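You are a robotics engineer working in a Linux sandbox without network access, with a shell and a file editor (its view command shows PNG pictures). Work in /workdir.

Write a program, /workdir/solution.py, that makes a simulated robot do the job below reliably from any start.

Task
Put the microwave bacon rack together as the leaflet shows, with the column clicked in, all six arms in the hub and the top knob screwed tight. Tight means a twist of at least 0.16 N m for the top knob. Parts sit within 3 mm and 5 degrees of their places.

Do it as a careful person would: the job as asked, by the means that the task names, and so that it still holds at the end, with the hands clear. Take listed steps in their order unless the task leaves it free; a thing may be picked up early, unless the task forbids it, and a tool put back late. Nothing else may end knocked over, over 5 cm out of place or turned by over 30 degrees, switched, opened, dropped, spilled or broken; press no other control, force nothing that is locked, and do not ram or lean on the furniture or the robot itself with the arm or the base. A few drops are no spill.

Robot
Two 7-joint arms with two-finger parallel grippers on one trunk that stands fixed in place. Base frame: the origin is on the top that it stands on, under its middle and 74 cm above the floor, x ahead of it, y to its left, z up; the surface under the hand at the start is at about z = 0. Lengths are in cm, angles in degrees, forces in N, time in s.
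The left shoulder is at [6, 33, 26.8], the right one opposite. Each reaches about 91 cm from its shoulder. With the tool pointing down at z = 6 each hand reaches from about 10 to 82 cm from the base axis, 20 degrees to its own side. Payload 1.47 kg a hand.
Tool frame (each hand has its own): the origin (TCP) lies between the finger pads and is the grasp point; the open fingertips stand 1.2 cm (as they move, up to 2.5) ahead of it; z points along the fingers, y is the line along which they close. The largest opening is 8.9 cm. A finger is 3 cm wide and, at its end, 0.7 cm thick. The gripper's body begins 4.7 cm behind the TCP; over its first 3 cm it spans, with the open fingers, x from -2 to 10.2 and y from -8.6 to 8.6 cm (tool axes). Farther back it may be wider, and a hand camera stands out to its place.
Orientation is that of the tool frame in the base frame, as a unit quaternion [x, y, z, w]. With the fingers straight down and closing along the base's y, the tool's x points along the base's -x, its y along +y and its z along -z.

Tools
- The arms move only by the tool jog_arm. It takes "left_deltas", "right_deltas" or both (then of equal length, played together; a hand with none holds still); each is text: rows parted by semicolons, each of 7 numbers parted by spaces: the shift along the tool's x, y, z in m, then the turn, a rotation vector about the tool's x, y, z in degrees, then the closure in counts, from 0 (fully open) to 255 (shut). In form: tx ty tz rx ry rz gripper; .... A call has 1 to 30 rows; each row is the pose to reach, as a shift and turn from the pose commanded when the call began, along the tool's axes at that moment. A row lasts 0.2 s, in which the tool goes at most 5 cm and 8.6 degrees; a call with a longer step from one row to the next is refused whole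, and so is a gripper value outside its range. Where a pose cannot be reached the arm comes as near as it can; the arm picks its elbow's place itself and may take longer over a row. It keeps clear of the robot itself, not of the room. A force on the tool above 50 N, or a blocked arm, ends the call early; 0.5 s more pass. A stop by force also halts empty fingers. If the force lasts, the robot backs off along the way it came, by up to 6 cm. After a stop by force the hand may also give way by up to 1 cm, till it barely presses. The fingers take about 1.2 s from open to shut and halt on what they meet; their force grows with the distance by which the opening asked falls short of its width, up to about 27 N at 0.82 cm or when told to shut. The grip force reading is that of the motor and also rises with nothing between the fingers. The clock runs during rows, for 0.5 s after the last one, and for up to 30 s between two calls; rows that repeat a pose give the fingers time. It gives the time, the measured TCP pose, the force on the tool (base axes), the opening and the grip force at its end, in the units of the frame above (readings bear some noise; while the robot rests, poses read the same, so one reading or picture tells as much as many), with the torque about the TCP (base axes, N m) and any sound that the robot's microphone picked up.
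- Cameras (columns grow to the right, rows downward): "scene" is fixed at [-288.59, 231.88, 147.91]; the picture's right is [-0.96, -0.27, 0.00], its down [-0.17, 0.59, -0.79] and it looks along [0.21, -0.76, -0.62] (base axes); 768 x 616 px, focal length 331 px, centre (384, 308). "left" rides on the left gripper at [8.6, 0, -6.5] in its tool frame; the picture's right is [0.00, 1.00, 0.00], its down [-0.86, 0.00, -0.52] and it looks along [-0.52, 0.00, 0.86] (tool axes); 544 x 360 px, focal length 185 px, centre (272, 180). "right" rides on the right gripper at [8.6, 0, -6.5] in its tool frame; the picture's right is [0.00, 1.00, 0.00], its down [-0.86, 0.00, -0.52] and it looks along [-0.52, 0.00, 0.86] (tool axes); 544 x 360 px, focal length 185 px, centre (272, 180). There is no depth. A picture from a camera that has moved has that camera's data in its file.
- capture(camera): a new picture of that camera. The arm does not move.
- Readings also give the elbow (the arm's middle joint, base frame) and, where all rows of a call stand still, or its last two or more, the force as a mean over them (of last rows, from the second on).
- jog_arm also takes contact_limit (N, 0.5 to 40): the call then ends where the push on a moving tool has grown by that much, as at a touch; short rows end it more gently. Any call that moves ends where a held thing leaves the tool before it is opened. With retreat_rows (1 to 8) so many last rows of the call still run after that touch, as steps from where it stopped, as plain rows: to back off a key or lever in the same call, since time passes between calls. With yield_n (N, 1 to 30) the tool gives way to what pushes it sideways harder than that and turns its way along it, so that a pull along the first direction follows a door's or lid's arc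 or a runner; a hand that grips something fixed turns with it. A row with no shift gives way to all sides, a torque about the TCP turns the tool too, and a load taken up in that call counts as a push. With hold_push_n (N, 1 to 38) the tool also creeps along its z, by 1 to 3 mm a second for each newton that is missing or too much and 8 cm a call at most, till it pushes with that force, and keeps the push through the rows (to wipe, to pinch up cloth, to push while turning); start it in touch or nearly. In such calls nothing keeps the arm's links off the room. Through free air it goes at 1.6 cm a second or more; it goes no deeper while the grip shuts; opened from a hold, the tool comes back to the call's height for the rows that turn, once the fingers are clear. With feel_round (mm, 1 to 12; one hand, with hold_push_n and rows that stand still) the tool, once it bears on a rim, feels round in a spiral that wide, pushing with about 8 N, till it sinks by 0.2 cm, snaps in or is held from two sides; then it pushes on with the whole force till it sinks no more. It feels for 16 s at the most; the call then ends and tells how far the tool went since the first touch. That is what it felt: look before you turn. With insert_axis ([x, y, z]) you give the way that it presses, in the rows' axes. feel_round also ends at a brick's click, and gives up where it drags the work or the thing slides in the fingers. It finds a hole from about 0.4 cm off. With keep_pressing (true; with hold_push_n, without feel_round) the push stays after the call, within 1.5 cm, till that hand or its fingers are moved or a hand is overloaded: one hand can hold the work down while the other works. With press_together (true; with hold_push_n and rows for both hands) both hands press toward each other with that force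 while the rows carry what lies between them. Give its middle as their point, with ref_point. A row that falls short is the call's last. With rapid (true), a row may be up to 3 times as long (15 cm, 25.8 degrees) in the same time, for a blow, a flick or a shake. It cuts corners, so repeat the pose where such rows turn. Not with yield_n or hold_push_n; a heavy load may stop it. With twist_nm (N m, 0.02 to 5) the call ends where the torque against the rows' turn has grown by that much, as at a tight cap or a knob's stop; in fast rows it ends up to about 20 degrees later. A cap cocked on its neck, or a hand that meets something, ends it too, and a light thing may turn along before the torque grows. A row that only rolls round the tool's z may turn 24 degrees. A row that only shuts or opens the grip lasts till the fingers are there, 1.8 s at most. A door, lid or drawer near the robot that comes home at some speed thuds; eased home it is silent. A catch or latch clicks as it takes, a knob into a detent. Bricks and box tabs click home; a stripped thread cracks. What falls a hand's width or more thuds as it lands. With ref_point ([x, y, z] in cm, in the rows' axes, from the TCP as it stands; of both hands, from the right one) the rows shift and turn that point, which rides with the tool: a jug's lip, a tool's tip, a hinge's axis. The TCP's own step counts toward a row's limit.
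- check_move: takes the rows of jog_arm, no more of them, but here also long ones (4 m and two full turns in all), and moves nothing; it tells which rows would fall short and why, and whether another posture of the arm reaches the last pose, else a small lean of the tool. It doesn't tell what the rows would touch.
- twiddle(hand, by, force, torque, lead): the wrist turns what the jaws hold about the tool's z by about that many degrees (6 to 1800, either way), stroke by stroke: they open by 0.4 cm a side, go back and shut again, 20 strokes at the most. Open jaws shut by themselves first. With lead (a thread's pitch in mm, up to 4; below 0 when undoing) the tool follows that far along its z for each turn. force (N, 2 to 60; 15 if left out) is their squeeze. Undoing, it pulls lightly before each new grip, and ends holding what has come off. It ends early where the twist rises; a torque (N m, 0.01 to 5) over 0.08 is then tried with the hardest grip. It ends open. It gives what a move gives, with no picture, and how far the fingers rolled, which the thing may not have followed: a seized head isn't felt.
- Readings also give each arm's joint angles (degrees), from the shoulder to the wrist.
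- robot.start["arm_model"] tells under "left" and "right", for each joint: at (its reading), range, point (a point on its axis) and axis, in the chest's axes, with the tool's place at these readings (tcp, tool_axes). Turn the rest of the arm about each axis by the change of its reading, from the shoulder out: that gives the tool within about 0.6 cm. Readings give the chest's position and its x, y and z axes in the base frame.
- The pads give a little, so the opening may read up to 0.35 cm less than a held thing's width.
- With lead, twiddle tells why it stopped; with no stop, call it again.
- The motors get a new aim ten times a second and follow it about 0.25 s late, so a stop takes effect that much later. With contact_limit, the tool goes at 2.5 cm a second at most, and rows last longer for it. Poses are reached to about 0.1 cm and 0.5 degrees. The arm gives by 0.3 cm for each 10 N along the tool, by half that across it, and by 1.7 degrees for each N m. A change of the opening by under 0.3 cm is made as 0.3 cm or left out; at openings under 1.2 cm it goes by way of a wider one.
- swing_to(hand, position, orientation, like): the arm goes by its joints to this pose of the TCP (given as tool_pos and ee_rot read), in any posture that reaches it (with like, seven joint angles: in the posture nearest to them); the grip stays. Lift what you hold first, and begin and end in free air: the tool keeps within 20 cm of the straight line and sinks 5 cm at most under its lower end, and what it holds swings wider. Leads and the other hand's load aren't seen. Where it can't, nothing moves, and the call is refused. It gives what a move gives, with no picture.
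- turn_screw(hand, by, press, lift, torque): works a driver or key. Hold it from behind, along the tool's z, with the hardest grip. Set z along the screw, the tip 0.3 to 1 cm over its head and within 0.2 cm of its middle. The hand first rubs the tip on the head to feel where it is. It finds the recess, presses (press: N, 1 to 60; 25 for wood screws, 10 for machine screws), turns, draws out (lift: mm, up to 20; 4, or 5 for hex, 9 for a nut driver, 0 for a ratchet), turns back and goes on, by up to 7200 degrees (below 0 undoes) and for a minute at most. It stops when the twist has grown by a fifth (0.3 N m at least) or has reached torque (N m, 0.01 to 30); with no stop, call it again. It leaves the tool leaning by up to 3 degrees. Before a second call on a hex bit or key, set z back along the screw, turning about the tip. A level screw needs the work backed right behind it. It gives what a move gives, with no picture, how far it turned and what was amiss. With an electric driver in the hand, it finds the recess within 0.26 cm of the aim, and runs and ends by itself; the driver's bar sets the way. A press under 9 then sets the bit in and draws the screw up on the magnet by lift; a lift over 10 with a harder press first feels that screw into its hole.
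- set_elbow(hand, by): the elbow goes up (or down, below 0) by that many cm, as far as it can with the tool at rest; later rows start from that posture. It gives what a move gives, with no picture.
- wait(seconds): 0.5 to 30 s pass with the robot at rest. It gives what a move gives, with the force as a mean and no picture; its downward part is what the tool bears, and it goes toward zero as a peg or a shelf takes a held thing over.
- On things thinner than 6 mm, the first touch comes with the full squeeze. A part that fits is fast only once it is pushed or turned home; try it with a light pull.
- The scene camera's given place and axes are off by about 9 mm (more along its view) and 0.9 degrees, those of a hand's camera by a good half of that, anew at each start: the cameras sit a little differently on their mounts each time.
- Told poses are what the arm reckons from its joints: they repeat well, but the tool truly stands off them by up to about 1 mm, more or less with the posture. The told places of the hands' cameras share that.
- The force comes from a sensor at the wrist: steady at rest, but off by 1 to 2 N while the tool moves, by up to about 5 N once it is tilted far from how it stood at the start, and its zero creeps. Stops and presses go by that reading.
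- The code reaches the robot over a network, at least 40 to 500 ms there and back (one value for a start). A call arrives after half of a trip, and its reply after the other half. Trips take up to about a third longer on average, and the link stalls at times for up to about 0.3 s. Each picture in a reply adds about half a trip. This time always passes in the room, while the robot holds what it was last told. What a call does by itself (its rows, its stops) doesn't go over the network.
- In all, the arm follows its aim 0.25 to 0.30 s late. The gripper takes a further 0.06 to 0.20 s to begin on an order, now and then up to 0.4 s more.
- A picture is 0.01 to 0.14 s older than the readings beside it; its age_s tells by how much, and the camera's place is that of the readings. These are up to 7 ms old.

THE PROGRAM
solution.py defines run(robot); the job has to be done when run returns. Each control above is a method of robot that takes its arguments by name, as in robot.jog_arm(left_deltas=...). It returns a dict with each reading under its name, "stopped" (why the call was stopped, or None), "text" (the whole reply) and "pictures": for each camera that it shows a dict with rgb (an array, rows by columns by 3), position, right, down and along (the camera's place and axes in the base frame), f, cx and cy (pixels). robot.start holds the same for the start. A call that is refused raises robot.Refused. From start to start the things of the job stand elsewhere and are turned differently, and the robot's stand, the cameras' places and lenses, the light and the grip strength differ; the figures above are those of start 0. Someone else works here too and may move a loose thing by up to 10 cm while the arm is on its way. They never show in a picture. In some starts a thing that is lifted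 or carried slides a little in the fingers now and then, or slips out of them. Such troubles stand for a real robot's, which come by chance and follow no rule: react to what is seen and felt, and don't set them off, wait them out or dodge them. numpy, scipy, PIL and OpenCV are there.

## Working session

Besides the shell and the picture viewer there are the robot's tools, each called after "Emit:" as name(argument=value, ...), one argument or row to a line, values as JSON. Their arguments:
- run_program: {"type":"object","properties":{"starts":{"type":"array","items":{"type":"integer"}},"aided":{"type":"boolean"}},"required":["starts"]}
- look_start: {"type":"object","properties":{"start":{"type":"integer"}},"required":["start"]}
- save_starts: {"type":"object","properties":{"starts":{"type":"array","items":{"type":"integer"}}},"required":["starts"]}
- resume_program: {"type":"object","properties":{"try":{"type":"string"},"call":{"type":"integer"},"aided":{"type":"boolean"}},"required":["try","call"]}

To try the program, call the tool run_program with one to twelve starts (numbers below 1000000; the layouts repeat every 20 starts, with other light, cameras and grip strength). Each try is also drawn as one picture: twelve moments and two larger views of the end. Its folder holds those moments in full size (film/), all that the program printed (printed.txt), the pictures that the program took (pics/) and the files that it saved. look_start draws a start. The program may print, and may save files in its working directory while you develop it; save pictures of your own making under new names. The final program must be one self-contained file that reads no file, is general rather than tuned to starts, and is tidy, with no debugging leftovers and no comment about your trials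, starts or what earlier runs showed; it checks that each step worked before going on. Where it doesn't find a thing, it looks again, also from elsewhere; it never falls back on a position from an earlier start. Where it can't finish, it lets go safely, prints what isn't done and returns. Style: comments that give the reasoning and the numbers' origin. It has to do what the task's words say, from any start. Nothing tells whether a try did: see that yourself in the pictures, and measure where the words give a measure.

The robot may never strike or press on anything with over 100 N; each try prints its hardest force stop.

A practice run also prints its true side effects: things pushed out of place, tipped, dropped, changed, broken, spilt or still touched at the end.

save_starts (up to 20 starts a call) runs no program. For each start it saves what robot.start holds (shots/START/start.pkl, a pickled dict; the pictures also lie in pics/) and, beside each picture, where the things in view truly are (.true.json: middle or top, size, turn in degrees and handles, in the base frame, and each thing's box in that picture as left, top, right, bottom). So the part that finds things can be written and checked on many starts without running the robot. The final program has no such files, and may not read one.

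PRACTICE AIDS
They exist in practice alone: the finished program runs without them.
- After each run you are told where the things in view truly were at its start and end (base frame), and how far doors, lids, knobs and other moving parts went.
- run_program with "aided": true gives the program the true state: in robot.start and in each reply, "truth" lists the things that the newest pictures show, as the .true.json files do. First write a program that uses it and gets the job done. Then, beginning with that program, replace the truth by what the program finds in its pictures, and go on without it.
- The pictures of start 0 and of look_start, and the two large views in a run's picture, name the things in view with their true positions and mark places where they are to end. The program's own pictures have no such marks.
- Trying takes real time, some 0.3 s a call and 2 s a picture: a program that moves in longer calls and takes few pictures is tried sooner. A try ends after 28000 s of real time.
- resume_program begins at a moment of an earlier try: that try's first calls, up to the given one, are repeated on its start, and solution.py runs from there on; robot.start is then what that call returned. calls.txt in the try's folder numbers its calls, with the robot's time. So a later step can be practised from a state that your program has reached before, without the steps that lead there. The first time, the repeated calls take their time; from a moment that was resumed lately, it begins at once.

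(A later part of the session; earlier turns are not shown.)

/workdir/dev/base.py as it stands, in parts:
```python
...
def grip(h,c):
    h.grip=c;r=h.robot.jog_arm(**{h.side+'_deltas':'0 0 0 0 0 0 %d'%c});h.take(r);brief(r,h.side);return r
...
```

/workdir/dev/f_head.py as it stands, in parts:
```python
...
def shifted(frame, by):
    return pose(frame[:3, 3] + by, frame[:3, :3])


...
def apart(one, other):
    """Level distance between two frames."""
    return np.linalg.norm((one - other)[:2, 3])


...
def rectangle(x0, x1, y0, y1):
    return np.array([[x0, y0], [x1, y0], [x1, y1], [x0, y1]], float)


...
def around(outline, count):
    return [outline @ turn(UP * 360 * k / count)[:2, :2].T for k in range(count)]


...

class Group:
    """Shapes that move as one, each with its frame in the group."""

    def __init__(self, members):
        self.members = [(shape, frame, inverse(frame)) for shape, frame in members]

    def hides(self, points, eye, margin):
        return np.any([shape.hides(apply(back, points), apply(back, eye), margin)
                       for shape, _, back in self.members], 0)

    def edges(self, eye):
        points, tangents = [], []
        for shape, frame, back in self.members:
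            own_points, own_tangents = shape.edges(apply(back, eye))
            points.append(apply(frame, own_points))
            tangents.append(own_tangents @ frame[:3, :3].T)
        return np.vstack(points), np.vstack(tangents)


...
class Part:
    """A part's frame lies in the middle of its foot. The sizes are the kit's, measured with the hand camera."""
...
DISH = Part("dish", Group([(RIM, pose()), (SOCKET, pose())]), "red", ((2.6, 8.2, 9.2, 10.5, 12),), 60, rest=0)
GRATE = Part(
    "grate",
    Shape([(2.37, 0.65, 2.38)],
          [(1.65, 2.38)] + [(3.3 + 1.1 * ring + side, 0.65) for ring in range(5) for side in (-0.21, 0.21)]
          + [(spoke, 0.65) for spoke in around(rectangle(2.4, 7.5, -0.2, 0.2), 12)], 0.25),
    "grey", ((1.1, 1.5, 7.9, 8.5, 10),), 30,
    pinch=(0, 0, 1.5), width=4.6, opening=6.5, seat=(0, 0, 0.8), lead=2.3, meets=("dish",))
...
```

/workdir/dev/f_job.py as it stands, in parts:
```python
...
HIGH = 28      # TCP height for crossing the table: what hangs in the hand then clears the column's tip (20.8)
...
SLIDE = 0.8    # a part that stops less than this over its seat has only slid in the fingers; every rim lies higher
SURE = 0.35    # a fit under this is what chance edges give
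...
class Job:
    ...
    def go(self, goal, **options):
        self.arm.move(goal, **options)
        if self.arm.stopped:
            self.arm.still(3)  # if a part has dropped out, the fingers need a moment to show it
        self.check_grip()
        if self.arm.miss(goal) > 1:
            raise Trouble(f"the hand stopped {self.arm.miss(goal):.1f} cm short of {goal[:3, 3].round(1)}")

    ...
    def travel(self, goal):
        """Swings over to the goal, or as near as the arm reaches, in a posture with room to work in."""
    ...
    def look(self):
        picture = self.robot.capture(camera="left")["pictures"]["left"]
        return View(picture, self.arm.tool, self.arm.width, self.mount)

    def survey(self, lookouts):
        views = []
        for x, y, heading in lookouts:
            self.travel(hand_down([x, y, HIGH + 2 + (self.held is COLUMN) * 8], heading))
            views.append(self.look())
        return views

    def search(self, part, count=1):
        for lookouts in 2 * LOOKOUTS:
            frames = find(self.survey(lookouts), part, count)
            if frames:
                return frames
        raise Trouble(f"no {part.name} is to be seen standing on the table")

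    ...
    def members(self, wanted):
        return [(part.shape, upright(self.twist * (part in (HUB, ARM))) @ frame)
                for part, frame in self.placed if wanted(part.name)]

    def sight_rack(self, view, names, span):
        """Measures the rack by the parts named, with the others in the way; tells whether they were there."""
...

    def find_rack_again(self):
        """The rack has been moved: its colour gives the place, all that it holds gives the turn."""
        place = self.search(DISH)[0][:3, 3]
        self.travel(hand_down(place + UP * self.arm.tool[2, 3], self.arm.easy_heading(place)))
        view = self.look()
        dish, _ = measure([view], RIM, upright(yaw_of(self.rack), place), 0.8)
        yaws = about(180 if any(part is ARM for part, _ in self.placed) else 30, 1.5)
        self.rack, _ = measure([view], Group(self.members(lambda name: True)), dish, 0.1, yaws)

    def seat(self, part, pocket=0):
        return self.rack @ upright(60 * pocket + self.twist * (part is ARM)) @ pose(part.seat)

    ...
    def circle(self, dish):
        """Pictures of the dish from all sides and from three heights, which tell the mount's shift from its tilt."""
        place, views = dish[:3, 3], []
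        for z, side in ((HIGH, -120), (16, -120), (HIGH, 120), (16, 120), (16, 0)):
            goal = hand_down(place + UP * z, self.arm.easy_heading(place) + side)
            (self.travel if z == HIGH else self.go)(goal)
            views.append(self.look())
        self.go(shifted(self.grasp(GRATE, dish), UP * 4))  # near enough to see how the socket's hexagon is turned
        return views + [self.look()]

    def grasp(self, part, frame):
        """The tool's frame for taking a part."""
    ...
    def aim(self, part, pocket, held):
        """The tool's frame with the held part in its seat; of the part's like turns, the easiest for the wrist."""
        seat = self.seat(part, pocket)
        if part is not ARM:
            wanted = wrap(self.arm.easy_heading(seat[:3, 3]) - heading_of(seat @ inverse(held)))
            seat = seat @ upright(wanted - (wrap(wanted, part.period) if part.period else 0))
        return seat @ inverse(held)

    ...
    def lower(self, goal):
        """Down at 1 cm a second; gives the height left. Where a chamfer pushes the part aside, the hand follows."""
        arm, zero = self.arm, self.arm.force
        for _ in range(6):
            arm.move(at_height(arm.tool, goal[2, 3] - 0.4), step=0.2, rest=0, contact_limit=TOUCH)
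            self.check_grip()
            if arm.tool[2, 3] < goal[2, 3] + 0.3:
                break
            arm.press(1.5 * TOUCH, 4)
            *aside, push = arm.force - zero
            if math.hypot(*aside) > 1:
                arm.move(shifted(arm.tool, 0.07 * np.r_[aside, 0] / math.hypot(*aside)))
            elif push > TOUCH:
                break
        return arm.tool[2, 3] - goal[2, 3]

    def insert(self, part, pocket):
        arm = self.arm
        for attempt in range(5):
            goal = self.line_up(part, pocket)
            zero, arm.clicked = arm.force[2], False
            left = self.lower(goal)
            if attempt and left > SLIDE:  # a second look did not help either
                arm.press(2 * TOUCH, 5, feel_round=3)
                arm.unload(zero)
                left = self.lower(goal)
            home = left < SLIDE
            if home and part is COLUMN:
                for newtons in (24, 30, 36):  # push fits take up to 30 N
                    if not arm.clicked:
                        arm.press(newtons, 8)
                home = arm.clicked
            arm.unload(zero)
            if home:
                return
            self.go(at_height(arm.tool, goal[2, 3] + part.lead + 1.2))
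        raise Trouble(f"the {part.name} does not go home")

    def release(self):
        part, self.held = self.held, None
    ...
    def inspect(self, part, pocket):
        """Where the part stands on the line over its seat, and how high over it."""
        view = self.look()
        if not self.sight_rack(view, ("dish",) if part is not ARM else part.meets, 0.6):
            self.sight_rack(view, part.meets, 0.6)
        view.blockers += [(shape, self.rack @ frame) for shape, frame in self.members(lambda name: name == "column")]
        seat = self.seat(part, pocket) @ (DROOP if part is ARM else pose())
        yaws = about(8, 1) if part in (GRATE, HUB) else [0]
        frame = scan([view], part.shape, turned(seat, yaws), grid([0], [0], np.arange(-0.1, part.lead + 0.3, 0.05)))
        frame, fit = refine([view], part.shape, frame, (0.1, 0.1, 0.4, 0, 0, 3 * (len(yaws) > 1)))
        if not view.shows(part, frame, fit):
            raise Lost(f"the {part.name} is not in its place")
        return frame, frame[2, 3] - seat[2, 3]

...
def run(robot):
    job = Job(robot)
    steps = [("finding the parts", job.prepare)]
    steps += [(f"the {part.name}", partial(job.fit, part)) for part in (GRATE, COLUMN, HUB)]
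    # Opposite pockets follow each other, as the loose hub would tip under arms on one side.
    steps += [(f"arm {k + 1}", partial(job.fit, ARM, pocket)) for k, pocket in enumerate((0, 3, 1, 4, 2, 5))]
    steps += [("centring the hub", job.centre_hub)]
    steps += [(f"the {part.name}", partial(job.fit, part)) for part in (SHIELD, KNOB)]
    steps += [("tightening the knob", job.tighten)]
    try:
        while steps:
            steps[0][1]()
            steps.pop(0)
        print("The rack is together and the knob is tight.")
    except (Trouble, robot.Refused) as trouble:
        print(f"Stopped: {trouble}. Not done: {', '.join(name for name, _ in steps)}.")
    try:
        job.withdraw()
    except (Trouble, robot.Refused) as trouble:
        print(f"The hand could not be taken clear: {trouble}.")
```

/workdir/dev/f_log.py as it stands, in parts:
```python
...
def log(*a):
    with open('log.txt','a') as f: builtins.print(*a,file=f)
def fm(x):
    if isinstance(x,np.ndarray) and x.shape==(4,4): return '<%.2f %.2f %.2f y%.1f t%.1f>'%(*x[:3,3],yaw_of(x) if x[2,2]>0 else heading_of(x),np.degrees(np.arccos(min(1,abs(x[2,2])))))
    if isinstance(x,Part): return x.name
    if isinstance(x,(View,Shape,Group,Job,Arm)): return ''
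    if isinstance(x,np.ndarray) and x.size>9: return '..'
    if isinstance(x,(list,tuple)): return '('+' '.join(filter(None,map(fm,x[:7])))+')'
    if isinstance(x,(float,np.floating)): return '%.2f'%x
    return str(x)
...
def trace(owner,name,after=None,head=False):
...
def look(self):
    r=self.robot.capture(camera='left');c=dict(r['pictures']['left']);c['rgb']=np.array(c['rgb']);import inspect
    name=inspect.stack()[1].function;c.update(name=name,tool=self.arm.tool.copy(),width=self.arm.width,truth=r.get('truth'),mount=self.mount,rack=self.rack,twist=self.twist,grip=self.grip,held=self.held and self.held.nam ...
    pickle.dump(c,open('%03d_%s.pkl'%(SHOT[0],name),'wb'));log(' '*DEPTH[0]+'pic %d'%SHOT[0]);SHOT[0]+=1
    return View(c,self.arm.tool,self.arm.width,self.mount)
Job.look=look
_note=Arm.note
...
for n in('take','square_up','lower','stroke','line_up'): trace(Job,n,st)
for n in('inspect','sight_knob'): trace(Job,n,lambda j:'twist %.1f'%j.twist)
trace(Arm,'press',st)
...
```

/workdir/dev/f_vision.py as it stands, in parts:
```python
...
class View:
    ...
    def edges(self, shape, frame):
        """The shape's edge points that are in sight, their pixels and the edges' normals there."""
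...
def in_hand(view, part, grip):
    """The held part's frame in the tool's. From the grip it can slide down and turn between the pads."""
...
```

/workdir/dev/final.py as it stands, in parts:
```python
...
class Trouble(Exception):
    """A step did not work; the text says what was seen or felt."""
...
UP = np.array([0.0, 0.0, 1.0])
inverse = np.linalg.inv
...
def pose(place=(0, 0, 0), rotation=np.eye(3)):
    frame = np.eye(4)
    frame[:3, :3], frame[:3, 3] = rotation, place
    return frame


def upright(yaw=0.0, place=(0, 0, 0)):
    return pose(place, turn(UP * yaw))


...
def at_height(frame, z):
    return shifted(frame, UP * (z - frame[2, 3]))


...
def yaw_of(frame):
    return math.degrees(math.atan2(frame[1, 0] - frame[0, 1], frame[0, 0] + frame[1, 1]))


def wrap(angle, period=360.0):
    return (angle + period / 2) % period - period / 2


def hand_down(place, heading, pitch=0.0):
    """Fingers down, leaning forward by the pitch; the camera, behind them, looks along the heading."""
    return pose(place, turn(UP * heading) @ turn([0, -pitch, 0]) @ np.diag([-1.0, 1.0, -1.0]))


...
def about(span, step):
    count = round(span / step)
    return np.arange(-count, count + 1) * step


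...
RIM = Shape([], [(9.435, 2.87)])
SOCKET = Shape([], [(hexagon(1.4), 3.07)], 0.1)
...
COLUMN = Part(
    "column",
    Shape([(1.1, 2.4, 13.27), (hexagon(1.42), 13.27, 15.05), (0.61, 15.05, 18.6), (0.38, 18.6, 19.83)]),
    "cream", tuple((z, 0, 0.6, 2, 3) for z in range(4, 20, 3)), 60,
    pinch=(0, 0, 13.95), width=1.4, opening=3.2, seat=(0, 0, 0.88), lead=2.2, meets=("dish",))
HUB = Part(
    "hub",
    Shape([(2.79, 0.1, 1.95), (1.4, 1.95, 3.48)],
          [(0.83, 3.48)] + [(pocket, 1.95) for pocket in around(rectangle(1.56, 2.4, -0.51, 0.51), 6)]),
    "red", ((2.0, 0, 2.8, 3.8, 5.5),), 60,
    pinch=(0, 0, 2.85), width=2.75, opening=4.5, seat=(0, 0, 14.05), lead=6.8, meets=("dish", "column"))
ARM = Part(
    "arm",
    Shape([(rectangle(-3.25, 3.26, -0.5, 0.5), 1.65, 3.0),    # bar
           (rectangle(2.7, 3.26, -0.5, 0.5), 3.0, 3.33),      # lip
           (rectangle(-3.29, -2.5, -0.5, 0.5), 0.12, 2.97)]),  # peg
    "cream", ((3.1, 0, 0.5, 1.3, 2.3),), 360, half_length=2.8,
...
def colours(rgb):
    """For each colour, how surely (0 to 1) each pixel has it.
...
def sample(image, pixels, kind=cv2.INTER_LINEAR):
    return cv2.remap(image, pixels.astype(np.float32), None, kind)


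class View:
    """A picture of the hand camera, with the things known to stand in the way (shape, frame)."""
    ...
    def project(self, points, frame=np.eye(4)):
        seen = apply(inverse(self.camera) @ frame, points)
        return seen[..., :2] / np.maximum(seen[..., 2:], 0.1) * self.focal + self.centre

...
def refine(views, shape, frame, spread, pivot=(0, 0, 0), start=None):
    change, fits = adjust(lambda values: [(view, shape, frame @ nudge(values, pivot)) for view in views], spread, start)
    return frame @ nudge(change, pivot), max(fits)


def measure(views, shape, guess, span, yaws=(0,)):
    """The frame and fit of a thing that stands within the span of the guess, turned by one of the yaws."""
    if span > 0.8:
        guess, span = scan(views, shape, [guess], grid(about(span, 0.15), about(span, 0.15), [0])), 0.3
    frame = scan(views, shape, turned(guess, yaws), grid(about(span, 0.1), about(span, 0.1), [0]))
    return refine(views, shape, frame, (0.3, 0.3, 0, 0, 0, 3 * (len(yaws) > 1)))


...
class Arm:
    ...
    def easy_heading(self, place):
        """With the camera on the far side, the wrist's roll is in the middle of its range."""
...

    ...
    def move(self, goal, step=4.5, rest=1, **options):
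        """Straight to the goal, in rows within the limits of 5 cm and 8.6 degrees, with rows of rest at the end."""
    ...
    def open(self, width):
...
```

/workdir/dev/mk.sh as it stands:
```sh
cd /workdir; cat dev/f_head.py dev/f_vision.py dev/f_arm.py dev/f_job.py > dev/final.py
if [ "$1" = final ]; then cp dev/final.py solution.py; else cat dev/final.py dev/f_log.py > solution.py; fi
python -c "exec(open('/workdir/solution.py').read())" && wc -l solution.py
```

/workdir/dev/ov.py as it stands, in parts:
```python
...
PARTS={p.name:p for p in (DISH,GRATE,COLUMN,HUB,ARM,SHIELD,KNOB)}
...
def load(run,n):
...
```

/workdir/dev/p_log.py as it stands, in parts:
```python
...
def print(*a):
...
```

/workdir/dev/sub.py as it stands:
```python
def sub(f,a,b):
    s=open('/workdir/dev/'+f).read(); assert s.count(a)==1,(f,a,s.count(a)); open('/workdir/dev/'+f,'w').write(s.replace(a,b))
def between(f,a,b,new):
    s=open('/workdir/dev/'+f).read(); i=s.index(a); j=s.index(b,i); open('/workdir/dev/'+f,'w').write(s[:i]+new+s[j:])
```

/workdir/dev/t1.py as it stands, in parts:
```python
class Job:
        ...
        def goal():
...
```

```bash
cd /workdir; cat > dev/fits.py <<'E'
import sys,re,glob,collections,numpy as np
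D=collections.defaultdict(list)
for d in sys.argv[1:]:
    L=open(d+'/log.txt').read().splitlines();fit='';names={int(f.split('/')[-1][:3]):f.split('/')[-1][4:-4] for f in glob.glob(d+'/*.pkl')};cnt=collections.Counter()
    for l in L:
        s=l.strip()
        if l.startswith('>'): fit=s[1:].replace('fit (','').split(' ')[0].strip(')');cnt=collections.Counter()
        if s.startswith('pic '): n=int(s[4:]);name=names[n];cnt[name]+=1
        m=re.search(r'moved (\S+) (\S+) fit (\S+)',s)
        if m: D[fit,name,(cnt[name]-1)%2 if name in('look_past','sight') else 0].append((float(m[3]),float(m[1]),d[5:].replace('_start',':')+'#%d'%n))
for k,v in D.items():
    v.sort();mv=sorted(v,key=lambda e:-e[1])
    print(k,len(v),'med %.2f'%v[len(v)//2][0],'low',['%.2f %s'%(e[0],e[2]) for e in v[:3]],'moved',['%.2f %s'%(e[1],e[2]) for e in mv[:2]])
E
python dev/fits.py runs/02[45]_start*
```

```text
('grate', 'sight', 0) 23 med 0.88 low ['0.72 025:49#20', '0.78 024:38#8', '0.83 025:42#9'] moved ['0.15 024:38#8', '0.15 025:47#9']
('grate', 'sight', 1) 23 med 0.80 low ['0.66 024:38#9', '0.73 025:49#21', '0.74 025:43#21'] moved ['0.38 025:43#21', '0.17 024:23#9']
('grate', 'take', 0) 23 med 0.70 low ['0.47 024:38#10', '0.49 025:43#22', '0.58 024:29#10'] moved ['0.09 025:44#11', '0.08 025:43#22']
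('grate', 'look_past', 0) 25 med 0.59 low ['0.26 025:42#12', '0.30 025:49#23', '0.47 024:33#11'] moved ['2.64 025:49#23', '0.27 025:42#18']
('grate', 'look_past', 1) 24 med 0.66 low ['0.30 025:49#28', '0.43 025:42#17', '0.49 024:31#12'] moved ['0.76 025:49#28', '0.30 025:43#24']
('grate', 'inspect', 0) 23 med 0.86 low ['0.69 025:46#14', '0.73 024:29#13', '0.75 025:43#25'] moved ['0.16 025:42#19', '0.13 024:30#13']
('column', 'sight', 0) 23 med 0.85 low ['0.76 025:43#26', '0.81 024:32#14', '0.81 025:40#15'] moved ['0.14 024:23#14', '0.09 025:43#26']
('column', 'sight', 1) 23 med 0.85 low ['0.79 025:49#37', '0.80 024:31#15', '0.82 025:43#27'] moved ['0.06 025:49#37', '0.06 025:44#16']
('column', 'take', 0) 23 med 0.72 low ['0.66 024:32#16', '0.67 024:38#16', '0.68 025:45#17'] moved ['0.12 024:33#16', '0.10 025:37#17']
('column', 'look_past', 0) 27 med 0.95 low ['0.84 024:36#17', '0.87 025:42#23', '0.89 024:25#17'] moved ['0.30 025:43#29', '0.18 024:30#17']
('column', 'look_past', 1) 27 med 0.94 low ['0.85 024:25#18', '0.88 025:42#28', '0.89 025:49#40'] moved ['0.09 025:40#19', '0.09 025:42#24']
('column', 'inspect', 0) 22 med 0.93 low ['0.84 024:23#19', '0.84 024:36#19', '0.86 025:49#41'] moved ['0.08 024:31#19', '0.06 024:36#19']
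('hub', 'sight', 0) 22 med 0.88 low ['0.74 025:40#21', '0.76 024:38#20', '0.79 025:47#21'] moved ['0.19 025:43#32', '0.11 025:49#42']
('hub', 'sight', 1) 22 med 0.86 low ['0.71 025:49#43', '0.77 024:33#21', '0.77 024:38#21'] moved ['0.30 025:43#33', '0.16 024:23#21']
('hub', 'take', 0) 22 med 0.80 low ['0.67 024:38#22', '0.67 025:37#23', '0.68 025:49#44'] moved ['0.12 025:43#34', '0.09 025:47#23']
('hub', 'look_past', 0) 22 med 0.83 low ['0.63 025:43#35', '0.66 025:49#45', '0.76 025:48#24'] moved ['0.14 025:43#35', '0.11 025:49#45']
('hub', 'look_past', 1) 22 med 0.83 low ['0.72 025:49#46', '0.75 025:43#36', '0.78 025:46#25'] moved ['0.08 024:31#24', '0.07 024:23#24']
('hub', 'inspect', 0) 22 med 0.83 low ['0.76 025:48#26', '0.76 025:49#47', '0.77 025:39#26'] moved ['0.13 024:23#25', '0.11 025:43#37']
('arm', 'sight', 0) 146 med 0.96 low ['0.76 024:31#32', '0.84 024:35#38', '0.87 024:38#58'] moved ['1.05 025:43#46', '0.74 025:47#45']
('arm', 'sight', 1) 132 med 0.96 low ['0.83 025:49#61', '0.88 025:49#79', '0.90 025:46#53'] moved ['0.67 025:37#58', '0.66 024:31#62']
('arm', 'take', 0) 133 med 0.82 low ['0.39 024:31#33', '0.61 024:38#54', '0.63 024:33#28'] moved ['0.30 025:43#68', '0.29 024:31#33']
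('arm', 'look_past', 0) 138 med 0.81 low ['0.67 025:49#75', '0.67 024:38#43', '0.69 025:48#42'] moved ['0.30 024:23#35', '0.27 024:23#29']
('arm', 'look_past', 1) 138 med 0.77 low ['0.60 025:49#76', '0.62 024:38#63', '0.64 025:37#55'] moved ['0.13 025:43#50', '0.10 025:45#44']
('arm', 'inspect', 0) 133 med 0.78 low ['0.64 025:49#77', '0.65 025:49#85', '0.67 024:38#45'] moved ['0.11 024:23#43', '0.11 025:45#39']
('centre_hub', 'centre_hub', 0) 48 med 0.82 low ['0.70 025:49#86', '0.71 024:38#65', '0.71 025:49#86'] moved ['0.25 024:23#62', '0.21 025:43#82']
('shield', 'sight', 0) 22 med 0.95 low ['0.85 025:49#87', '0.87 024:38#66', '0.88 025:46#67'] moved ['0.16 024:23#63', '0.12 024:35#64']
('shield', 'sight', 1) 22 med 0.96 low ['0.91 024:38#67', '0.92 025:49#88', '0.92 025:47#66'] moved ['0.30 025:43#84', '0.12 024:23#64']
('shield', 'take', 0) 22 med 0.94 low ['0.72 025:43#85', '0.82 025:44#66', '0.83 024:38#68'] moved ['0.14 024:23#65', '0.09 025:47#67']
('shield', 'look_past', 0) 22 med 0.68 low ['0.50 025:49#90', '0.53 024:38#69', '0.61 024:34#66'] moved ['0.06 024:31#72', '0.05 025:48#67']
('shield', 'look_past', 1) 22 med 0.62 low ['0.51 025:49#91', '0.53 024:38#70', '0.56 024:34#67'] moved ['0.06 024:31#73', '0.06 025:39#68']
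('shield', 'inspect', 0) 22 med 0.77 low ['0.59 025:48#69', '0.62 025:49#92', '0.63 025:40#69'] moved ['0.27 025:43#88', '0.20 024:29#69']
('knob', 'sight', 0) 22 med 0.84 low ['0.72 024:25#69', '0.74 025:46#73', '0.76 024:32#69'] moved ['0.21 025:43#89', '0.11 025:49#93']
('knob', 'sight', 1) 22 med 0.64 low ['0.49 025:40#71', '0.54 024:38#73', '0.55 024:33#70'] moved ['0.26 025:43#90', '0.16 024:23#70']
('knob', 'take', 0) 22 med 0.58 low ['0.33 024:38#74', '0.45 025:46#75', '0.46 025:40#72'] moved ['0.15 025:37#73', '0.12 025:49#95']
('knob', 'look_past', 0) 22 med 0.90 low ['0.79 025:40#73', '0.83 025:49#96', '0.84 025:37#74'] moved ['0.25 025:43#92', '0.22 024:29#73']
('knob', 'look_past', 1) 22 med 0.90 low ['0.80 024:36#73', '0.82 024:32#73', '0.84 025:48#74'] moved ['0.06 024:31#79', '0.04 025:49#97']
('knob', 'inspect', 0) 22 med 0.78 low ['0.60 025:40#75', '0.72 024:31#80', '0.72 025:47#76'] moved ['0.26 024:33#74', '0.24 024:29#75']
('tighten', 'sight_knob', 0) 44 med 0.91 low ['0.75 024:31#82', '0.79 025:46#80', '0.80 024:31#81'] moved ['0.30 025:43#96', '0.26 024:33#75']
('grate', 'find_rack_again', 0) 6 med 0.57 low ['0.49 025:42#16', '0.50 025:42#16', '0.56 025:49#32'] moved ['0.08 025:42#16', '0.05 025:49#32']
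```

```bash
cd /workdir; export OMP_NUM_THREADS=1 OPENBLAS_NUM_THREADS=1; cat > dev/s4.py <<'E'
exec(open('/workdir/dev/ov.py').read())
import os
def yaw1(v,rack):
    d,_=measure([v],RIM,rack,0.8)
    f,fit=measure([v],SOCKET,d,0.2,about(30,3))
    return yaw_of(f),fit
for d in sorted(glob.glob('/workdir/runs/02[1245]_start*')):
    run=os.path.basename(d);ins=sorted(glob.glob(d+'/*_inspect.pkl'))
    if not ins: continue
    n=int(os.path.basename(ins[0])[:3]);c,v=load(run,n);rack=c['rack'];mount=c['mount']
    t=[x['yaw'] for x in (c['truth'] or []) if x['name']=='drip dish']
    ref=t[0] if t else yaw_of(rack)
    cs=[int(os.path.basename(f)[:3]) for f in sorted(glob.glob(d+'/*_circle.pkl'))];cs=cs[-6:] if run[:3]=='025' else cs
    out=[]
    for k in cs+[n]:
        c2,v2=load(run,k);v2.camera=v2.tool@mount
        y,fit=yaw1(v2,rack);out.append('z%2.0f %5.1f %.2f'%(v2.tool[2,3],wrap(y-ref,60),fit))
    print(run[:3],run[9:].rjust(2),'T' if t else '-','%5.1f |'%wrap(yaw_of(rack)-ref,60),' | '.join(out))
E
python dev/s4.py
```

```text
021  0 T   0.1 | z28  -3.1 0.96 | z28  -0.1 1.00 | z16  -0.0 1.00 | z16   0.3 1.00 | z16  -0.1 1.00 | z10  -0.1 1.00
022 21 T  -0.2 | z28  -3.2 0.96 | z28  -0.2 0.98 | z16  -2.8 1.00 | z16  -0.3 1.00 | z16  -0.0 1.00 | z10   0.2 1.00
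022 22 T   0.3 | z28   0.3 1.00 | z28  -2.6 1.00 | z16   0.4 1.00 | z16   0.5 1.00 | z16   0.1 1.00 | z10  -0.1 1.00
022 23 T  -1.0 | z28  -1.1 1.00 | z28  -3.7 1.00 | z16  -0.8 1.00 | z16  -1.0 1.00 | z16  -1.0 1.00 | z10  -0.7 1.00
022 24 T   0.0 | z28   0.0 1.00 | z28   5.8 1.00 | z16   0.1 1.00 | z16  -0.2 1.00 | z16  -0.1 1.00 | z10  -0.1 1.00
022 25 T   0.1 | z28   0.2 1.00 | z28   0.2 1.00 | z16  -0.1 1.00 | z16   0.2 1.00 | z16   0.1 1.00 | z10   0.1 1.00
022 26 T  -0.8 | z28   2.1 1.00 | z28  -0.8 0.96 | z16   1.8 1.00 | z16  -0.7 1.00 | z16  -0.9 1.00 | z10  -0.7 1.00
022 27 T  -1.2 | z28  -4.2 1.00 | z28  -1.3 1.00 | z16  -1.2 1.00 | z16   1.6 1.00 | z16  -1.2 1.00 | z10  -1.1 1.00
022 28 T  -0.1 | z28   0.2 1.00 | z28   2.7 1.00 | z16   0.1 1.00 | z16  -0.2 1.00 | z16   0.1 1.00 | z11   0.1 1.00
024 23 T   0.6 | z28   0.5 1.00 | z28   0.5 1.00 | z16   0.7 1.00 | z16   0.3 1.00 | z16   0.4 1.00 | z10   0.4 1.00
024 25 T  -0.1 | z28   0.0 1.00 | z28   0.2 1.00 | z16  -0.1 1.00 | z16   2.2 1.00 | z16   2.5 1.00 | z10  -0.1 1.00
024 29 T   0.1 | z28  -0.1 1.00 | z28   0.1 1.00 | z16   0.0 1.00 | z16   0.1 1.00 | z16   0.1 1.00 | z10   0.1 1.00
024 30 T  -0.2 | z28  -0.2 1.00 | z28  -0.3 1.00 | z16  -0.2 1.00 | z16  -0.1 1.00 | z16   2.4 1.00 | z10  -0.4 1.00
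024 31 T  -1.1 | z28  -1.0 1.00 | z28  -1.0 1.00 | z16  -0.9 1.00 | z16  -0.9 1.00 | z16  -1.1 1.00 | z10  -0.5 1.00
024 32 T   1.2 | z28   1.2 1.00 | z28   1.2 1.00 | z16   1.3 1.00 | z16   0.9 1.00 | z16   1.1 1.00 | z10   1.2 1.00
024 33 T  -0.7 | z28  -0.7 1.00 | z28  -0.7 1.00 | z16  -0.4 1.00 | z16  -0.8 1.00 | z16  -0.6 1.00 | z10  -0.8 1.00
024 34 T  -0.2 | z28   0.0 1.00 | z28  -0.3 1.00 | z16  -0.4 1.00 | z16   2.2 1.00 | z16  -0.3 1.00 | z10  -0.2 1.00
024 35 T   0.2 | z28   0.2 1.00 | z28   0.1 1.00 | z16   0.2 0.98 | z16   0.4 1.00 | z16   0.3 1.00 | z10   0.2 1.00
024 36 T   0.2 | z28   0.3 1.00 | z28   0.1 1.00 | z16   0.1 1.00 | z16   0.3 1.00 | z16   0.2 1.00 | z10   0.3 1.00
024 38 T   1.6 | z28  -1.0 0.99 | z28   1.6 1.00 | z16  -0.9 1.00 | z16  -1.2 1.00 | z16   1.5 1.00 | z10  -0.8 1.00
025 37 -   0.0 | z28  -0.1 1.00 | z16   0.1 1.00 | z28  -0.2 1.00 | z16   0.2 1.00 | z16  -0.1 1.00 | z 7   0.2 1.00 | z10   0.2 1.00
025 39 -   0.0 | z28  -0.3 1.00 | z16   0.1 1.00 | z28  -0.1 1.00 | z16   0.1 1.00 | z16   0.3 1.00 | z 8   0.0 1.00 | z10   0.1 1.00
025 40 -   0.0 | z28  -0.2 1.00 | z16  -0.0 1.00 | z28  -0.0 1.00 | z16  -0.1 1.00 | z16   0.1 1.00 | z 7  -0.0 1.00 | z10  -0.1 1.00
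025 41 -   0.0 | z28   0.1 1.00 | z16   0.2 1.00 | z28  -0.0 1.00 | z16  -0.1 1.00 | z16  -0.1 1.00 | z 7  -0.0 1.00 | z10   0.0 1.00
025 42 -   0.0 | z28 -14.9 1.00 | z16 -14.5 1.00 | z28 -14.9 1.00 | z16 -14.8 1.00 | z16 -12.3 1.00 | z 8 -12.5 1.00 | z10 -12.5 1.00
025 43 -   0.0 | z28  -0.2 1.00 | z16   0.1 1.00 | z28  -0.1 1.00 | z16   0.1 1.00 | z16   0.2 1.00 | z 7   0.2 1.00 | z10   2.5 1.00
025 44 -   0.0 | z28  -5.8 1.00 | z16  -0.0 1.00 | z28  -0.2 1.00 | z16   0.1 1.00 | z16   0.1 1.00 | z 8   0.1 1.00 | z10  -0.0 1.00
025 45 -   0.0 | z28   2.8 1.00 | z16   0.1 1.00 | z28   0.1 1.00 | z16   0.1 1.00 | z16   0.0 1.00 | z 8  -0.1 1.00 | z10   0.1 1.00
025 46 -   0.0 | z28   0.0 1.00 | z16   0.1 1.00 | z28   2.9 0.94 | z16  -0.1 1.00 | z16  -0.1 1.00 | z 7  -0.4 1.00 | z10  -0.3 1.00
025 47 -   0.0 | z28  -9.0 0.96 | z16   0.1 1.00 | z28  -0.1 1.00 | z16   0.1 1.00 | z16   0.1 1.00 | z 7  -0.2 1.00 | z10  -0.3 1.00
025 48 -   0.0 | z28  -2.9 1.00 | z16  -0.1 1.00 | z28   0.0 1.00 | z16   0.2 1.00 | z16  -0.2 1.00 | z 7   0.2 1.00 | z10   0.1 1.00
025 49 -   0.0 | z28   9.0 0.98 | z16   6.1 1.00 | z28   3.1 1.00 | z16   6.1 1.00 | z16   5.9 1.00 | z 7   6.0 1.00 | z10   5.8 1.00
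```

```bash
cd /workdir; export OMP_NUM_THREADS=1 OPENBLAS_NUM_THREADS=1; python - <<'E'
s=open('/workdir/dev/s4.py').read()
s=s.replace("    return yaw_of(f),fit","    f,fit=refine([v],SOCKET,f,(0.3,0.3,0,0,0,100))\n    return yaw_of(f),fit").replace("'z%2.0f %5.1f %.2f'%(v2.tool[2,3],wrap(y-ref,60),fit)","'z%2.0f %5.1f'%(v2.tool[2,3],wrap(y-ref,60))")
open('/workdir/dev/s4.py','w').write(s)
E
python dev/s4.py
```

```text
021  0 T   0.1 | z28 -10.2 | z28  -2.8 | z16  -0.8 | z16   1.4 | z16  -1.0 | z10  -0.2
022 21 T  -0.2 | z28  -2.4 | z28  -0.5 | z16  -1.0 | z16  -0.5 | z16   0.8 | z10   1.1
022 22 T   0.3 | z28  -0.4 | z28  -1.2 | z16   0.6 | z16   1.2 | z16  -0.7 | z10  -1.2
022 23 T  -1.0 | z28  -1.9 | z28   0.7 | z16   0.0 | z16  -1.0 | z16  -1.0 | z10   0.5
022 24 T   0.0 | z28   0.6 | z28   3.8 | z16   0.7 | z16  -1.2 | z16  -0.7 | z10  -0.4
022 25 T   0.1 | z28   1.8 | z28   1.5 | z16  -0.8 | z16   0.5 | z16   0.3 | z10  -0.0
022 26 T  -0.8 | z28  -0.7 | z28   0.1 | z16  -0.6 | z16  -0.1 | z16  -1.4 | z10  -0.8
022 27 T  -1.2 | z28  -2.0 | z28  -1.9 | z16  -0.5 | z16  -0.2 | z16  -1.3 | z10  -0.1
022 28 T  -0.1 | z28   2.5 | z28  -0.5 | z16   0.5 | z16  -0.6 | z16   0.7 | z11   0.8
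024 23 T   0.6 | z28   0.6 | z28  -0.3 | z16   1.4 | z16  -0.8 | z16  -0.1 | z10  -0.2
024 25 T  -0.1 | z28   0.8 | z28   3.5 | z16  -0.1 | z16  -1.0 | z16   0.7 | z10  -0.1
024 29 T   0.1 | z28  -1.3 | z28   0.3 | z16  -0.2 | z16   0.1 | z16   0.1 | z10   0.0
024 30 T  -0.2 | z28  -0.2 | z28  -1.6 | z16  -0.2 | z16   0.4 | z16   0.8 | z10  -0.9
024 31 T  -1.1 | z28   0.5 | z28  -0.2 | z16   0.5 | z16  -0.2 | z16  -1.6 | z10   0.6
024 32 T   1.2 | z28   1.0 | z28   1.8 | z16   1.8 | z16  -0.1 | z16   1.0 | z10   1.3
024 33 T  -0.7 | z28  -0.5 | z28  -1.7 | z16   1.0 | z16  -1.4 | z16  -0.0 | z10  -0.8
024 34 T  -0.2 | z28   2.9 | z28  -1.1 | z16  -1.2 | z16  -0.5 | z16  -0.7 | z10  -0.3
024 35 T   0.2 | z28   0.1 | z28  -0.7 | z16   0.5 | z16   1.4 | z16   0.8 | z10   0.1
024 36 T   0.2 | z28   1.6 | z28  -1.3 | z16  -0.2 | z16   0.7 | z16   0.3 | z10   0.4
024 38 T   1.6 | z28   3.9 | z28   1.9 | z16   1.6 | z16   0.3 | z16   0.4 | z10   0.4
025 37 -   0.0 | z28  -0.9 | z16   0.5 | z28  -1.6 | z16   1.1 | z16  -0.3 | z 7   0.4 | z10   0.9
025 39 -   0.0 | z28  -7.7 | z16   0.4 | z28  -0.8 | z16   0.4 | z16   1.4 | z 8   0.0 | z10   0.6
025 40 -   0.0 | z28  -1.8 | z16  -0.2 | z28   0.3 | z16  -0.3 | z16   0.3 | z 7  -0.0 | z10  -0.1
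025 41 -   0.0 | z28   1.8 | z16   0.9 | z28  -0.1 | z16  -0.5 | z16  -0.4 | z 7  -0.1 | z10   0.1
025 42 -   0.0 | z28 -11.8 | z16 -12.2 | z28 -13.1 | z16 -13.2 | z16 -13.9 | z 8 -13.2 | z10 -13.6
025 43 -   0.0 | z28  -3.1 | z16   0.7 | z28  -1.2 | z16   0.6 | z16   1.1 | z 7   0.9 | z10   0.9
025 44 -   0.0 | z28  -3.3 | z16  -0.1 | z28  -2.3 | z16   0.4 | z16   0.1 | z 8   0.3 | z10  -0.1
025 45 -   0.0 | z28  -1.0 | z16   0.3 | z28   1.6 | z16   0.4 | z16   0.5 | z 8  -0.2 | z10   0.3
025 46 -   0.0 | z28   0.1 | z16   0.4 | z28  -1.9 | z16  -0.4 | z16  -0.4 | z 7  -1.1 | z10  -0.8
025 47 -   0.0 | z28  -8.8 | z16   0.8 | z28  -0.8 | z16   0.3 | z16   0.7 | z 7  -0.7 | z10  -1.1
025 48 -   0.0 | z28  -0.1 | z16  -0.6 | z28   0.8 | z16   1.3 | z16  -0.9 | z 7   0.4 | z10   0.6
025 49 -   0.0 | z28   5.4 | z16   6.7 | z28   5.4 | z16   6.6 | z16   4.9 | z 7   6.3 | z10   5.2
```

```bash
cd /workdir; export OMP_NUM_THREADS=1 OPENBLAS_NUM_THREADS=1; cp -r dev/f_head.py dev/f_vision.py dev/f_arm.py dev/f_job.py /tmp/; python - <<'E'
exec(open('/workdir/dev/sub.py').read())
sub('f_head.py','''class Group:
''','''class Lattice(Shape):
    """A collar with thin rings and spokes round it; as prisms they would be too many."""

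    def __init__(self, collar, bore, rings, spokes, half_width, top):
        self.rings, self.pitch, self.half_width, self.top = np.array(rings), 360 / spokes, half_width, top
        marks = [(ring + side * half_width, top) for ring in rings for side in (-1, 1)]
        spoke = rectangle(collar[0], rings[-1] - half_width, -half_width, half_width)
        super().__init__([collar], [(bore, collar[2])] + marks + [(outline, top) for outline in around(spoke, spokes)], 0.25)

    def hides(self, points, eye, margin):
        depth = self.top + margin - points[:, 2]
        x, y, _ = (points + (eye - points) * (depth / (eye[2] - points[:, 2]))[:, None]).T
        radius, angle = np.hypot(x, y), np.radians(wrap(np.degrees(np.arctan2(y, x)), self.pitch))
        off = np.minimum(np.abs(radius[:, None] - self.rings).min(1), radius * np.abs(angle) + (radius > self.rings[-1]))
        return super().hides(points, eye, margin) | (depth > 0) & (off < self.half_width + margin)


class Group:
''')
between('f_head.py','''GRATE = Part(''','''    "grey", ((1.1''','''GRATE = Part(
    "grate", Lattice((2.37, 0.65, 2.38), 1.65, (3.3, 4.4, 5.5, 6.6, 7.7), 12, 0.21, 0.65),
''')
E
sh dev/mk.sh; cat > dev/s5.py <<'E'
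exec(open('/workdir/dev/ov.py').read())
import os
res=[]
for d in sorted(glob.glob('/workdir/runs/02[45]_start*')):
    run=os.path.basename(d);out=[]
    for f in sorted(glob.glob(d+'/*_look_past.pkl')):
        n=int(os.path.basename(f)[:3]);c,v=load(run,n)
        if c['held']!='grate': break
        held=in_hand(v,GRATE,c['grip']);v.blockers.append((GRATE.shape,v.tool@held))
        fr,fit=measure([v],DISH.shape,c['rack'],3 if v.tool[2,3]>20 else .4)
        fs=[]
        for sh in ((5,0),(0,-6),(-4,4)):
            f2,ft=measure([v],DISH.shape,shifted(c['rack'],[*sh,0]),3 if v.tool[2,3]>20 else .4);fs.append(ft*(apart(f2,shifted(c['rack'],[*sh,0]))<1))
        out.append('z%2.0f n%3d mv %.2f fit %.2f false %.2f'%(v.tool[2,3],len(v.edges(DISH.shape,fr)[0]),apart(fr,c['rack']),fit,max(fs)))
    print(run[:3],run[9:],' | '.join(out))
E
python dev/s5.py
```

```text
1224 solution.py
024 23 z28 n 97 mv 0.09 fit 0.78 false 0.00 | z 8 n 64 mv 0.16 fit 0.78 false 0.23
024 25 z28 n115 mv 0.05 fit 0.85 false 0.35 | z 8 n 59 mv 0.03 fit 0.80 false 0.18
024 29 z28 n103 mv 0.03 fit 0.82 false 0.26 | z 8 n 62 mv 0.04 fit 0.76 false 0.21
024 30 z28 n 65 mv 0.09 fit 0.93 false 0.23 | z 8 n 64 mv 0.10 fit 0.79 false 0.24
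024 31 z28 n 92 mv 0.02 fit 0.90 false 0.00 | z 8 n 75 mv 0.01 fit 0.55 false 0.34
024 32 z28 n108 mv 0.05 fit 0.89 false 0.00 | z 8 n 78 mv 0.02 fit 0.60 false 0.37
024 33 z28 n 69 mv 0.17 fit 0.96 false 0.00 | z 8 n 75 mv 0.21 fit 0.69 false 0.21
024 34 z28 n 86 mv 0.04 fit 0.89 false 0.23 | z 8 n 80 mv 0.18 fit 0.72 false 0.29
024 35 z28 n 90 mv 0.04 fit 0.81 false 0.00 | z 8 n 74 mv 0.09 fit 0.85 false 0.28
024 36 z28 n 64 mv 0.05 fit 0.97 false 0.18 | z 8 n 64 mv 0.01 fit 0.64 false 0.18
024 37 
024 38 z28 n104 mv 0.03 fit 0.80 false 0.00 | z 7 n 70 mv 0.04 fit 0.64 false 0.25
025 37 z28 n 73 mv 0.04 fit 0.85 false 0.00 | z 8 n 58 mv 0.08 fit 0.71 false 0.21
025 39 z28 n 98 mv 0.03 fit 0.95 false 0.00 | z 8 n 68 mv 0.04 fit 0.67 false 0.29
025 40 z28 n107 mv 0.07 fit 0.91 false 0.00 | z 8 n 76 mv 0.15 fit 0.75 false 0.29
025 41 z28 n 73 mv 0.04 fit 0.89 false 0.00 | z 8 n 78 mv 0.19 fit 0.79 false 0.25
025 42 z28 n 44 mv 0.09 fit 0.73 false 0.17 | z28 n 58 mv 0.06 fit 0.73 false 0.00 | z 8 n 70 mv 0.27 fit 0.84 false 0.24
025 43 z28 n 80 mv 0.16 fit 0.89 false 0.00 | z 8 n 74 mv 0.30 fit 0.84 false 0.24
025 44 z28 n 90 mv 0.01 fit 0.94 false 0.26 | z 8 n 69 mv 0.02 fit 0.64 false 0.31
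025 45 z28 n113 mv 0.03 fit 0.86 false 0.23 | z 8 n 69 mv 0.02 fit 0.61 false 0.20
025 46 z28 n 91 mv 0.03 fit 0.99 false 0.14 | z 8 n 73 mv 0.06 fit 0.88 false 0.35
025 47 z28 n 80 mv 0.13 fit 0.88 false 0.00 | z 8 n 82 mv 0.07 fit 0.70 false 0.27
025 48 z28 n 73 mv 0.02 fit 0.92 false 0.12 | z 8 n 76 mv 0.03 fit 0.71 false 0.25
025 49 z28 n 85 mv 0.06 fit 0.76 false 0.00 | z28 n 86 mv 0.08 fit 0.90 false 0.00 | z28 n 86 mv 0.04 fit 0.91 false 0.00 | z 8 n 62 mv 0.15 fit 0.92 false 0.23
```

```bash
cd /workdir; export OMP_NUM_THREADS=1 OPENBLAS_NUM_THREADS=1; cat > dev/s6.py <<'E'
exec(open('/workdir/dev/ov.py').read())
import os,collections
def rim(self,dish):
    points=self.edges(RIM,dish)[0]
    if len(points)==0: return 0,0
    inside,outside=(sample(self.colours["red"],self.project(points[None]*[s,s,1],dish)) for s in (0.96,1.05))
    return (inside*(1-outside)).sum()/max(len(points),20),len(points)
D=collections.defaultdict(list)
for d in sorted(glob.glob('/workdir/runs/02[45]_start*')):
    run=os.path.basename(d);last=None;k=0
    for f in sorted(glob.glob(d+'/*.pkl')):
        name=os.path.basename(f)[4:-4]
        if name not in('look_past','inspect','centre_hub','sight_knob'): continue
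        n=int(os.path.basename(f)[:3]);c,v=load(run,n)
        last=c['held'] or last
        if c['held']: v.blockers.append((PARTS[c['held']].shape,v.tool@c['grip']))
        t,np_=rim(v,c['rack'])
        fs=max(rim(v,shifted(c['rack'],[*sh,0]))[0] for sh in ((5,0),(0,-6),(-4,4),(2,2),(-8,-3)))
        D[last,name,int(v.tool[2,3]>27)].append((t,np_,fs,run[:3]+':'+run[9:]+'#%d'%n))
for k,v in D.items():
    v.sort();print(k,len(v),'med %.2f n%d'%v[len(v)//2][:2],'low',['%.2f n%d %s'%(e[0],e[1],e[3]) for e in v[:3]],'false %.2f'%max(e[2] for e in v))
E
python dev/s6.py
```

```text
('grate', 'look_past', 1) 26 med 0.95 n60 low ['0.87 n46 025:42#12', '0.88 n62 024:36#11', '0.88 n59 024:38#11'] false 0.22
('grate', 'look_past', 0) 23 med 0.74 n81 low ['0.66 n77 024:31#12', '0.66 n79 024:32#12', '0.69 n76 025:42#18'] false 0.22
('grate', 'inspect', 0) 23 med 0.96 n99 low ['0.86 n107 024:25#13', '0.89 n98 025:43#25', '0.90 n101 025:40#14'] false 0.18
('column', 'look_past', 1) 27 med 0.99 n111 low ['0.83 n111 025:43#29', '0.95 n110 025:46#18', '0.96 n110 024:31#17'] false 0.13
('column', 'look_past', 0) 27 med 0.99 n110 low ['0.93 n110 024:32#18', '0.94 n111 025:43#30', '0.94 n110 025:45#19'] false 0.14
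('column', 'inspect', 0) 22 med 0.94 n120 low ['0.88 n120 025:43#31', '0.92 n120 024:32#19', '0.92 n120 024:30#19'] false 0.13
('hub', 'look_past', 1) 28 med 0.96 n120 low ['0.87 n120 024:31#24', '0.89 n120 024:31#23', '0.91 n120 025:43#35'] false 0.12
('hub', 'inspect', 0) 22 med 0.83 n120 low ['0.77 n120 025:43#37', '0.79 n120 024:32#25', '0.81 n120 025:37#26'] false 0.16
('arm', 'look_past', 1) 138 med 0.87 n120 low ['0.52 n120 025:43#69', '0.62 n120 025:43#55', '0.68 n120 025:43#71'] false 0.17
('arm', 'look_past', 0) 138 med 0.74 n120 low ['0.51 n97 024:23#54', '0.58 n120 025:43#72', '0.58 n120 024:31#66'] false 0.20
('arm', 'inspect', 0) 133 med 0.80 n120 low ['0.61 n102 025:37#56', '0.62 n108 024:31#60', '0.62 n99 024:23#55'] false 0.21
('arm', 'centre_hub', 1) 24 med 0.69 n120 low ['0.62 n120 025:43#82', '0.64 n120 024:29#63', '0.65 n120 024:30#62'] false 0.13
('shield', 'look_past', 1) 22 med 0.02 n120 low ['0.00 n120 025:37#68', '0.00 n120 025:39#67', '0.00 n120 025:49#90'] false 0.05
('shield', 'look_past', 0) 22 med 0.03 n120 low ['0.00 n120 025:37#69', '0.00 n120 024:38#70', '0.00 n120 025:41#70'] false 0.05
('shield', 'inspect', 0) 6 med 0.05 n120 low ['0.00 n120 024:23#68', '0.03 n120 024:38#71', '0.04 n120 025:44#69'] false 0.12
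('knob', 'look_past', 1) 22 med 0.12 n120 low ['0.00 n82 025:37#74', '0.00 n98 024:29#73', '0.02 n120 025:40#73'] false 0.11
('knob', 'look_past', 0) 22 med 0.12 n120 low ['0.00 n84 025:37#75', '0.00 n99 024:29#74', '0.00 n120 025:40#74'] false 0.05
('knob', 'inspect', 1) 22 med 0.13 n120 low ['0.00 n80 025:37#76', '0.01 n96 024:29#75', '0.01 n98 025:49#98'] false 0.08
('knob', 'sight_knob', 1) 44 med 0.03 n120 low ['0.01 n120 024:23#76', '0.02 n120 024:29#77', '0.02 n120 025:37#78'] false 0.09
('shield', 'inspect', 1) 16 med 0.04 n120 low ['0.01 n120 025:37#70', '0.01 n120 025:49#92', '0.01 n120 025:48#69'] false 0.11
('hub', 'look_past', 0) 16 med 0.99 n115 low ['0.91 n120 025:43#36', '0.95 n120 024:32#24', '0.95 n120 024:30#24'] false 0.13
```

```bash
cd /workdir; export OMP_NUM_THREADS=1 OPENBLAS_NUM_THREADS=1; python - <<'E'
exec(open('/workdir/dev/sub.py').read())
sub('f_job.py','''        return View(picture, self.arm.tool, self.arm.width, self.mount)
''','''        view = View(picture, self.arm.tool, self.arm.width, self.mount)
        if self.held:
            view.blockers.append((self.held.shape, view.tool @ self.grip))
        return view
''')
between('f_job.py','''    def find_rack_again(self):''','''    def seat(self''','''    def sight_turn(self):
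        """Measures the dish's turn from three sides: by its socket or, once that is filled, by all that it holds."""
        arm, place, slips = self.arm, self.rack[:3, 3], []
        empty = all(part in (DISH, GRATE) for part, _ in self.placed)
        shape = SOCKET if empty else Group(self.members(lambda name: True))
        period = 360 if any(part is ARM for part, _ in self.placed) else 60
        z = max(16, (6 if empty else 24) + (self.grip[2, 3] if self.held else 3))
        self.travel(hand_down(place + UP * max(z, HIGH), arm.easy_heading(place)))
        for side in (0, -90, 90):  # the hand stands back, so that a held part does not hide the middle
            self.go(hand_down(place + UP * z, arm.easy_heading(place) + side) @ pose([-3 * bool(self.held), 0, 0]))
            view = self.look()
            dish, fit = measure([view], RIM, self.rack, 0.8)
            if fit > SURE:
                seen, _ = measure([view], shape, dish, 0.2, about(period / 2, 3))
                seen, _ = refine([view], shape, seen, (0.3, 0.3, 0, 0, 0, 100))
                slips.append(yaw_of(inverse(self.rack) @ seen))
        if slips:  # else it has gone, which the next look for its place will show
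            self.rack = self.rack @ upright(slips[0] + np.median(wrap(np.array(slips) - slips[0], period)))

    def find_rack_again(self):
        self.rack = upright(yaw_of(self.rack), self.search(DISH)[0][:3, 3])
        if self.held is not GRATE:  # which hides the socket and fits at any turn
            self.sight_turn()

''')
sub('f_job.py','''            views.append(self.look())
        self.go(shifted(self.grasp(GRATE, dish), UP * 4))  # near enough to see how the socket's hexagon is turned
        return views + [self.look()]
''','''            views.append(self.look())
        return views
''')
sub('f_job.py','''from all sides and from three heights''','''from all sides and from two heights''')
sub('f_job.py','''        view = self.look()
        held = in_hand(view, part, self.grip)
''','''        view = self.look()
        view.blockers.pop()
        held = in_hand(view, part, self.grip)
''')
sub('f_job.py','''            arm.move(at_height(arm.tool, goal[2, 3] - 0.4), step=0.2''','''            arm.move(at_height(arm.tool, goal[2, 3] - SLIDE), step=0.2''')
sub('f_job.py','''            home = left < SLIDE
''','''            home = -0.65 < left < SLIDE  # if it sinks deeper, there is nothing under it
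''')
sub('f_job.py','''            self.go(at_height(arm.tool, goal[2, 3] + part.lead + 1.2))
        raise Trouble(f"the {part.name} does not go home")''','''            self.go(at_height(arm.tool, goal[2, 3] + part.lead + 1.2))
            if part in (COLUMN, HUB):  # their hexagons may be turned against their seats
                self.sight_turn()
        raise Trouble(f"the {part.name} does not go home")''')
sub('f_job.py','''        if not self.sight_rack(view, ("dish",) if part is not ARM else part.meets, 0.6):
            self.sight_rack(view, part.meets, 0.6)
''','''        if not (part is not ARM and self.sight_rack(view, ("dish",), 0.6) or self.sight_rack(view, part.meets, 0.6)):
            self.find_rack_again()
            self.travel(at_height(self.aim(part, pocket, self.grip), HIGH + 2))
            view = self.look()
            self.sight_rack(view, part.meets, 0.6)
''')
sub('f_job.py','''    steps += [(f"the {part.name}", partial(job.fit, part)) for part in (GRATE, COLUMN, HUB)]
''','''    steps += [("the grate", partial(job.fit, GRATE)), ("measuring the socket", job.sight_turn)]
    steps += [(f"the {part.name}", partial(job.fit, part)) for part in (COLUMN, HUB)]
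''')
sub('f_log.py','''    return View(c,self.arm.tool,self.arm.width,self.mount)
Job.look=look''','''    view=View(c,self.arm.tool,self.arm.width,self.mount)
    if self.held: view.blockers.append((self.held.shape,view.tool@self.grip))
    return view
Job.look=look''')
sub('f_log.py',"""for n in('inspect','sight_knob')""","""trace(Job,'sight_turn',lambda j:fm(j.rack))
for n in('inspect','sight_knob')""")
sub('f_log.py',"held=self.held and self.held.name)","held=self.held and self.held.name,placed=[(p.name,f) for p,f in self.placed])")
E
sh dev/mk.sh
```

```text
1251 solution.py
```

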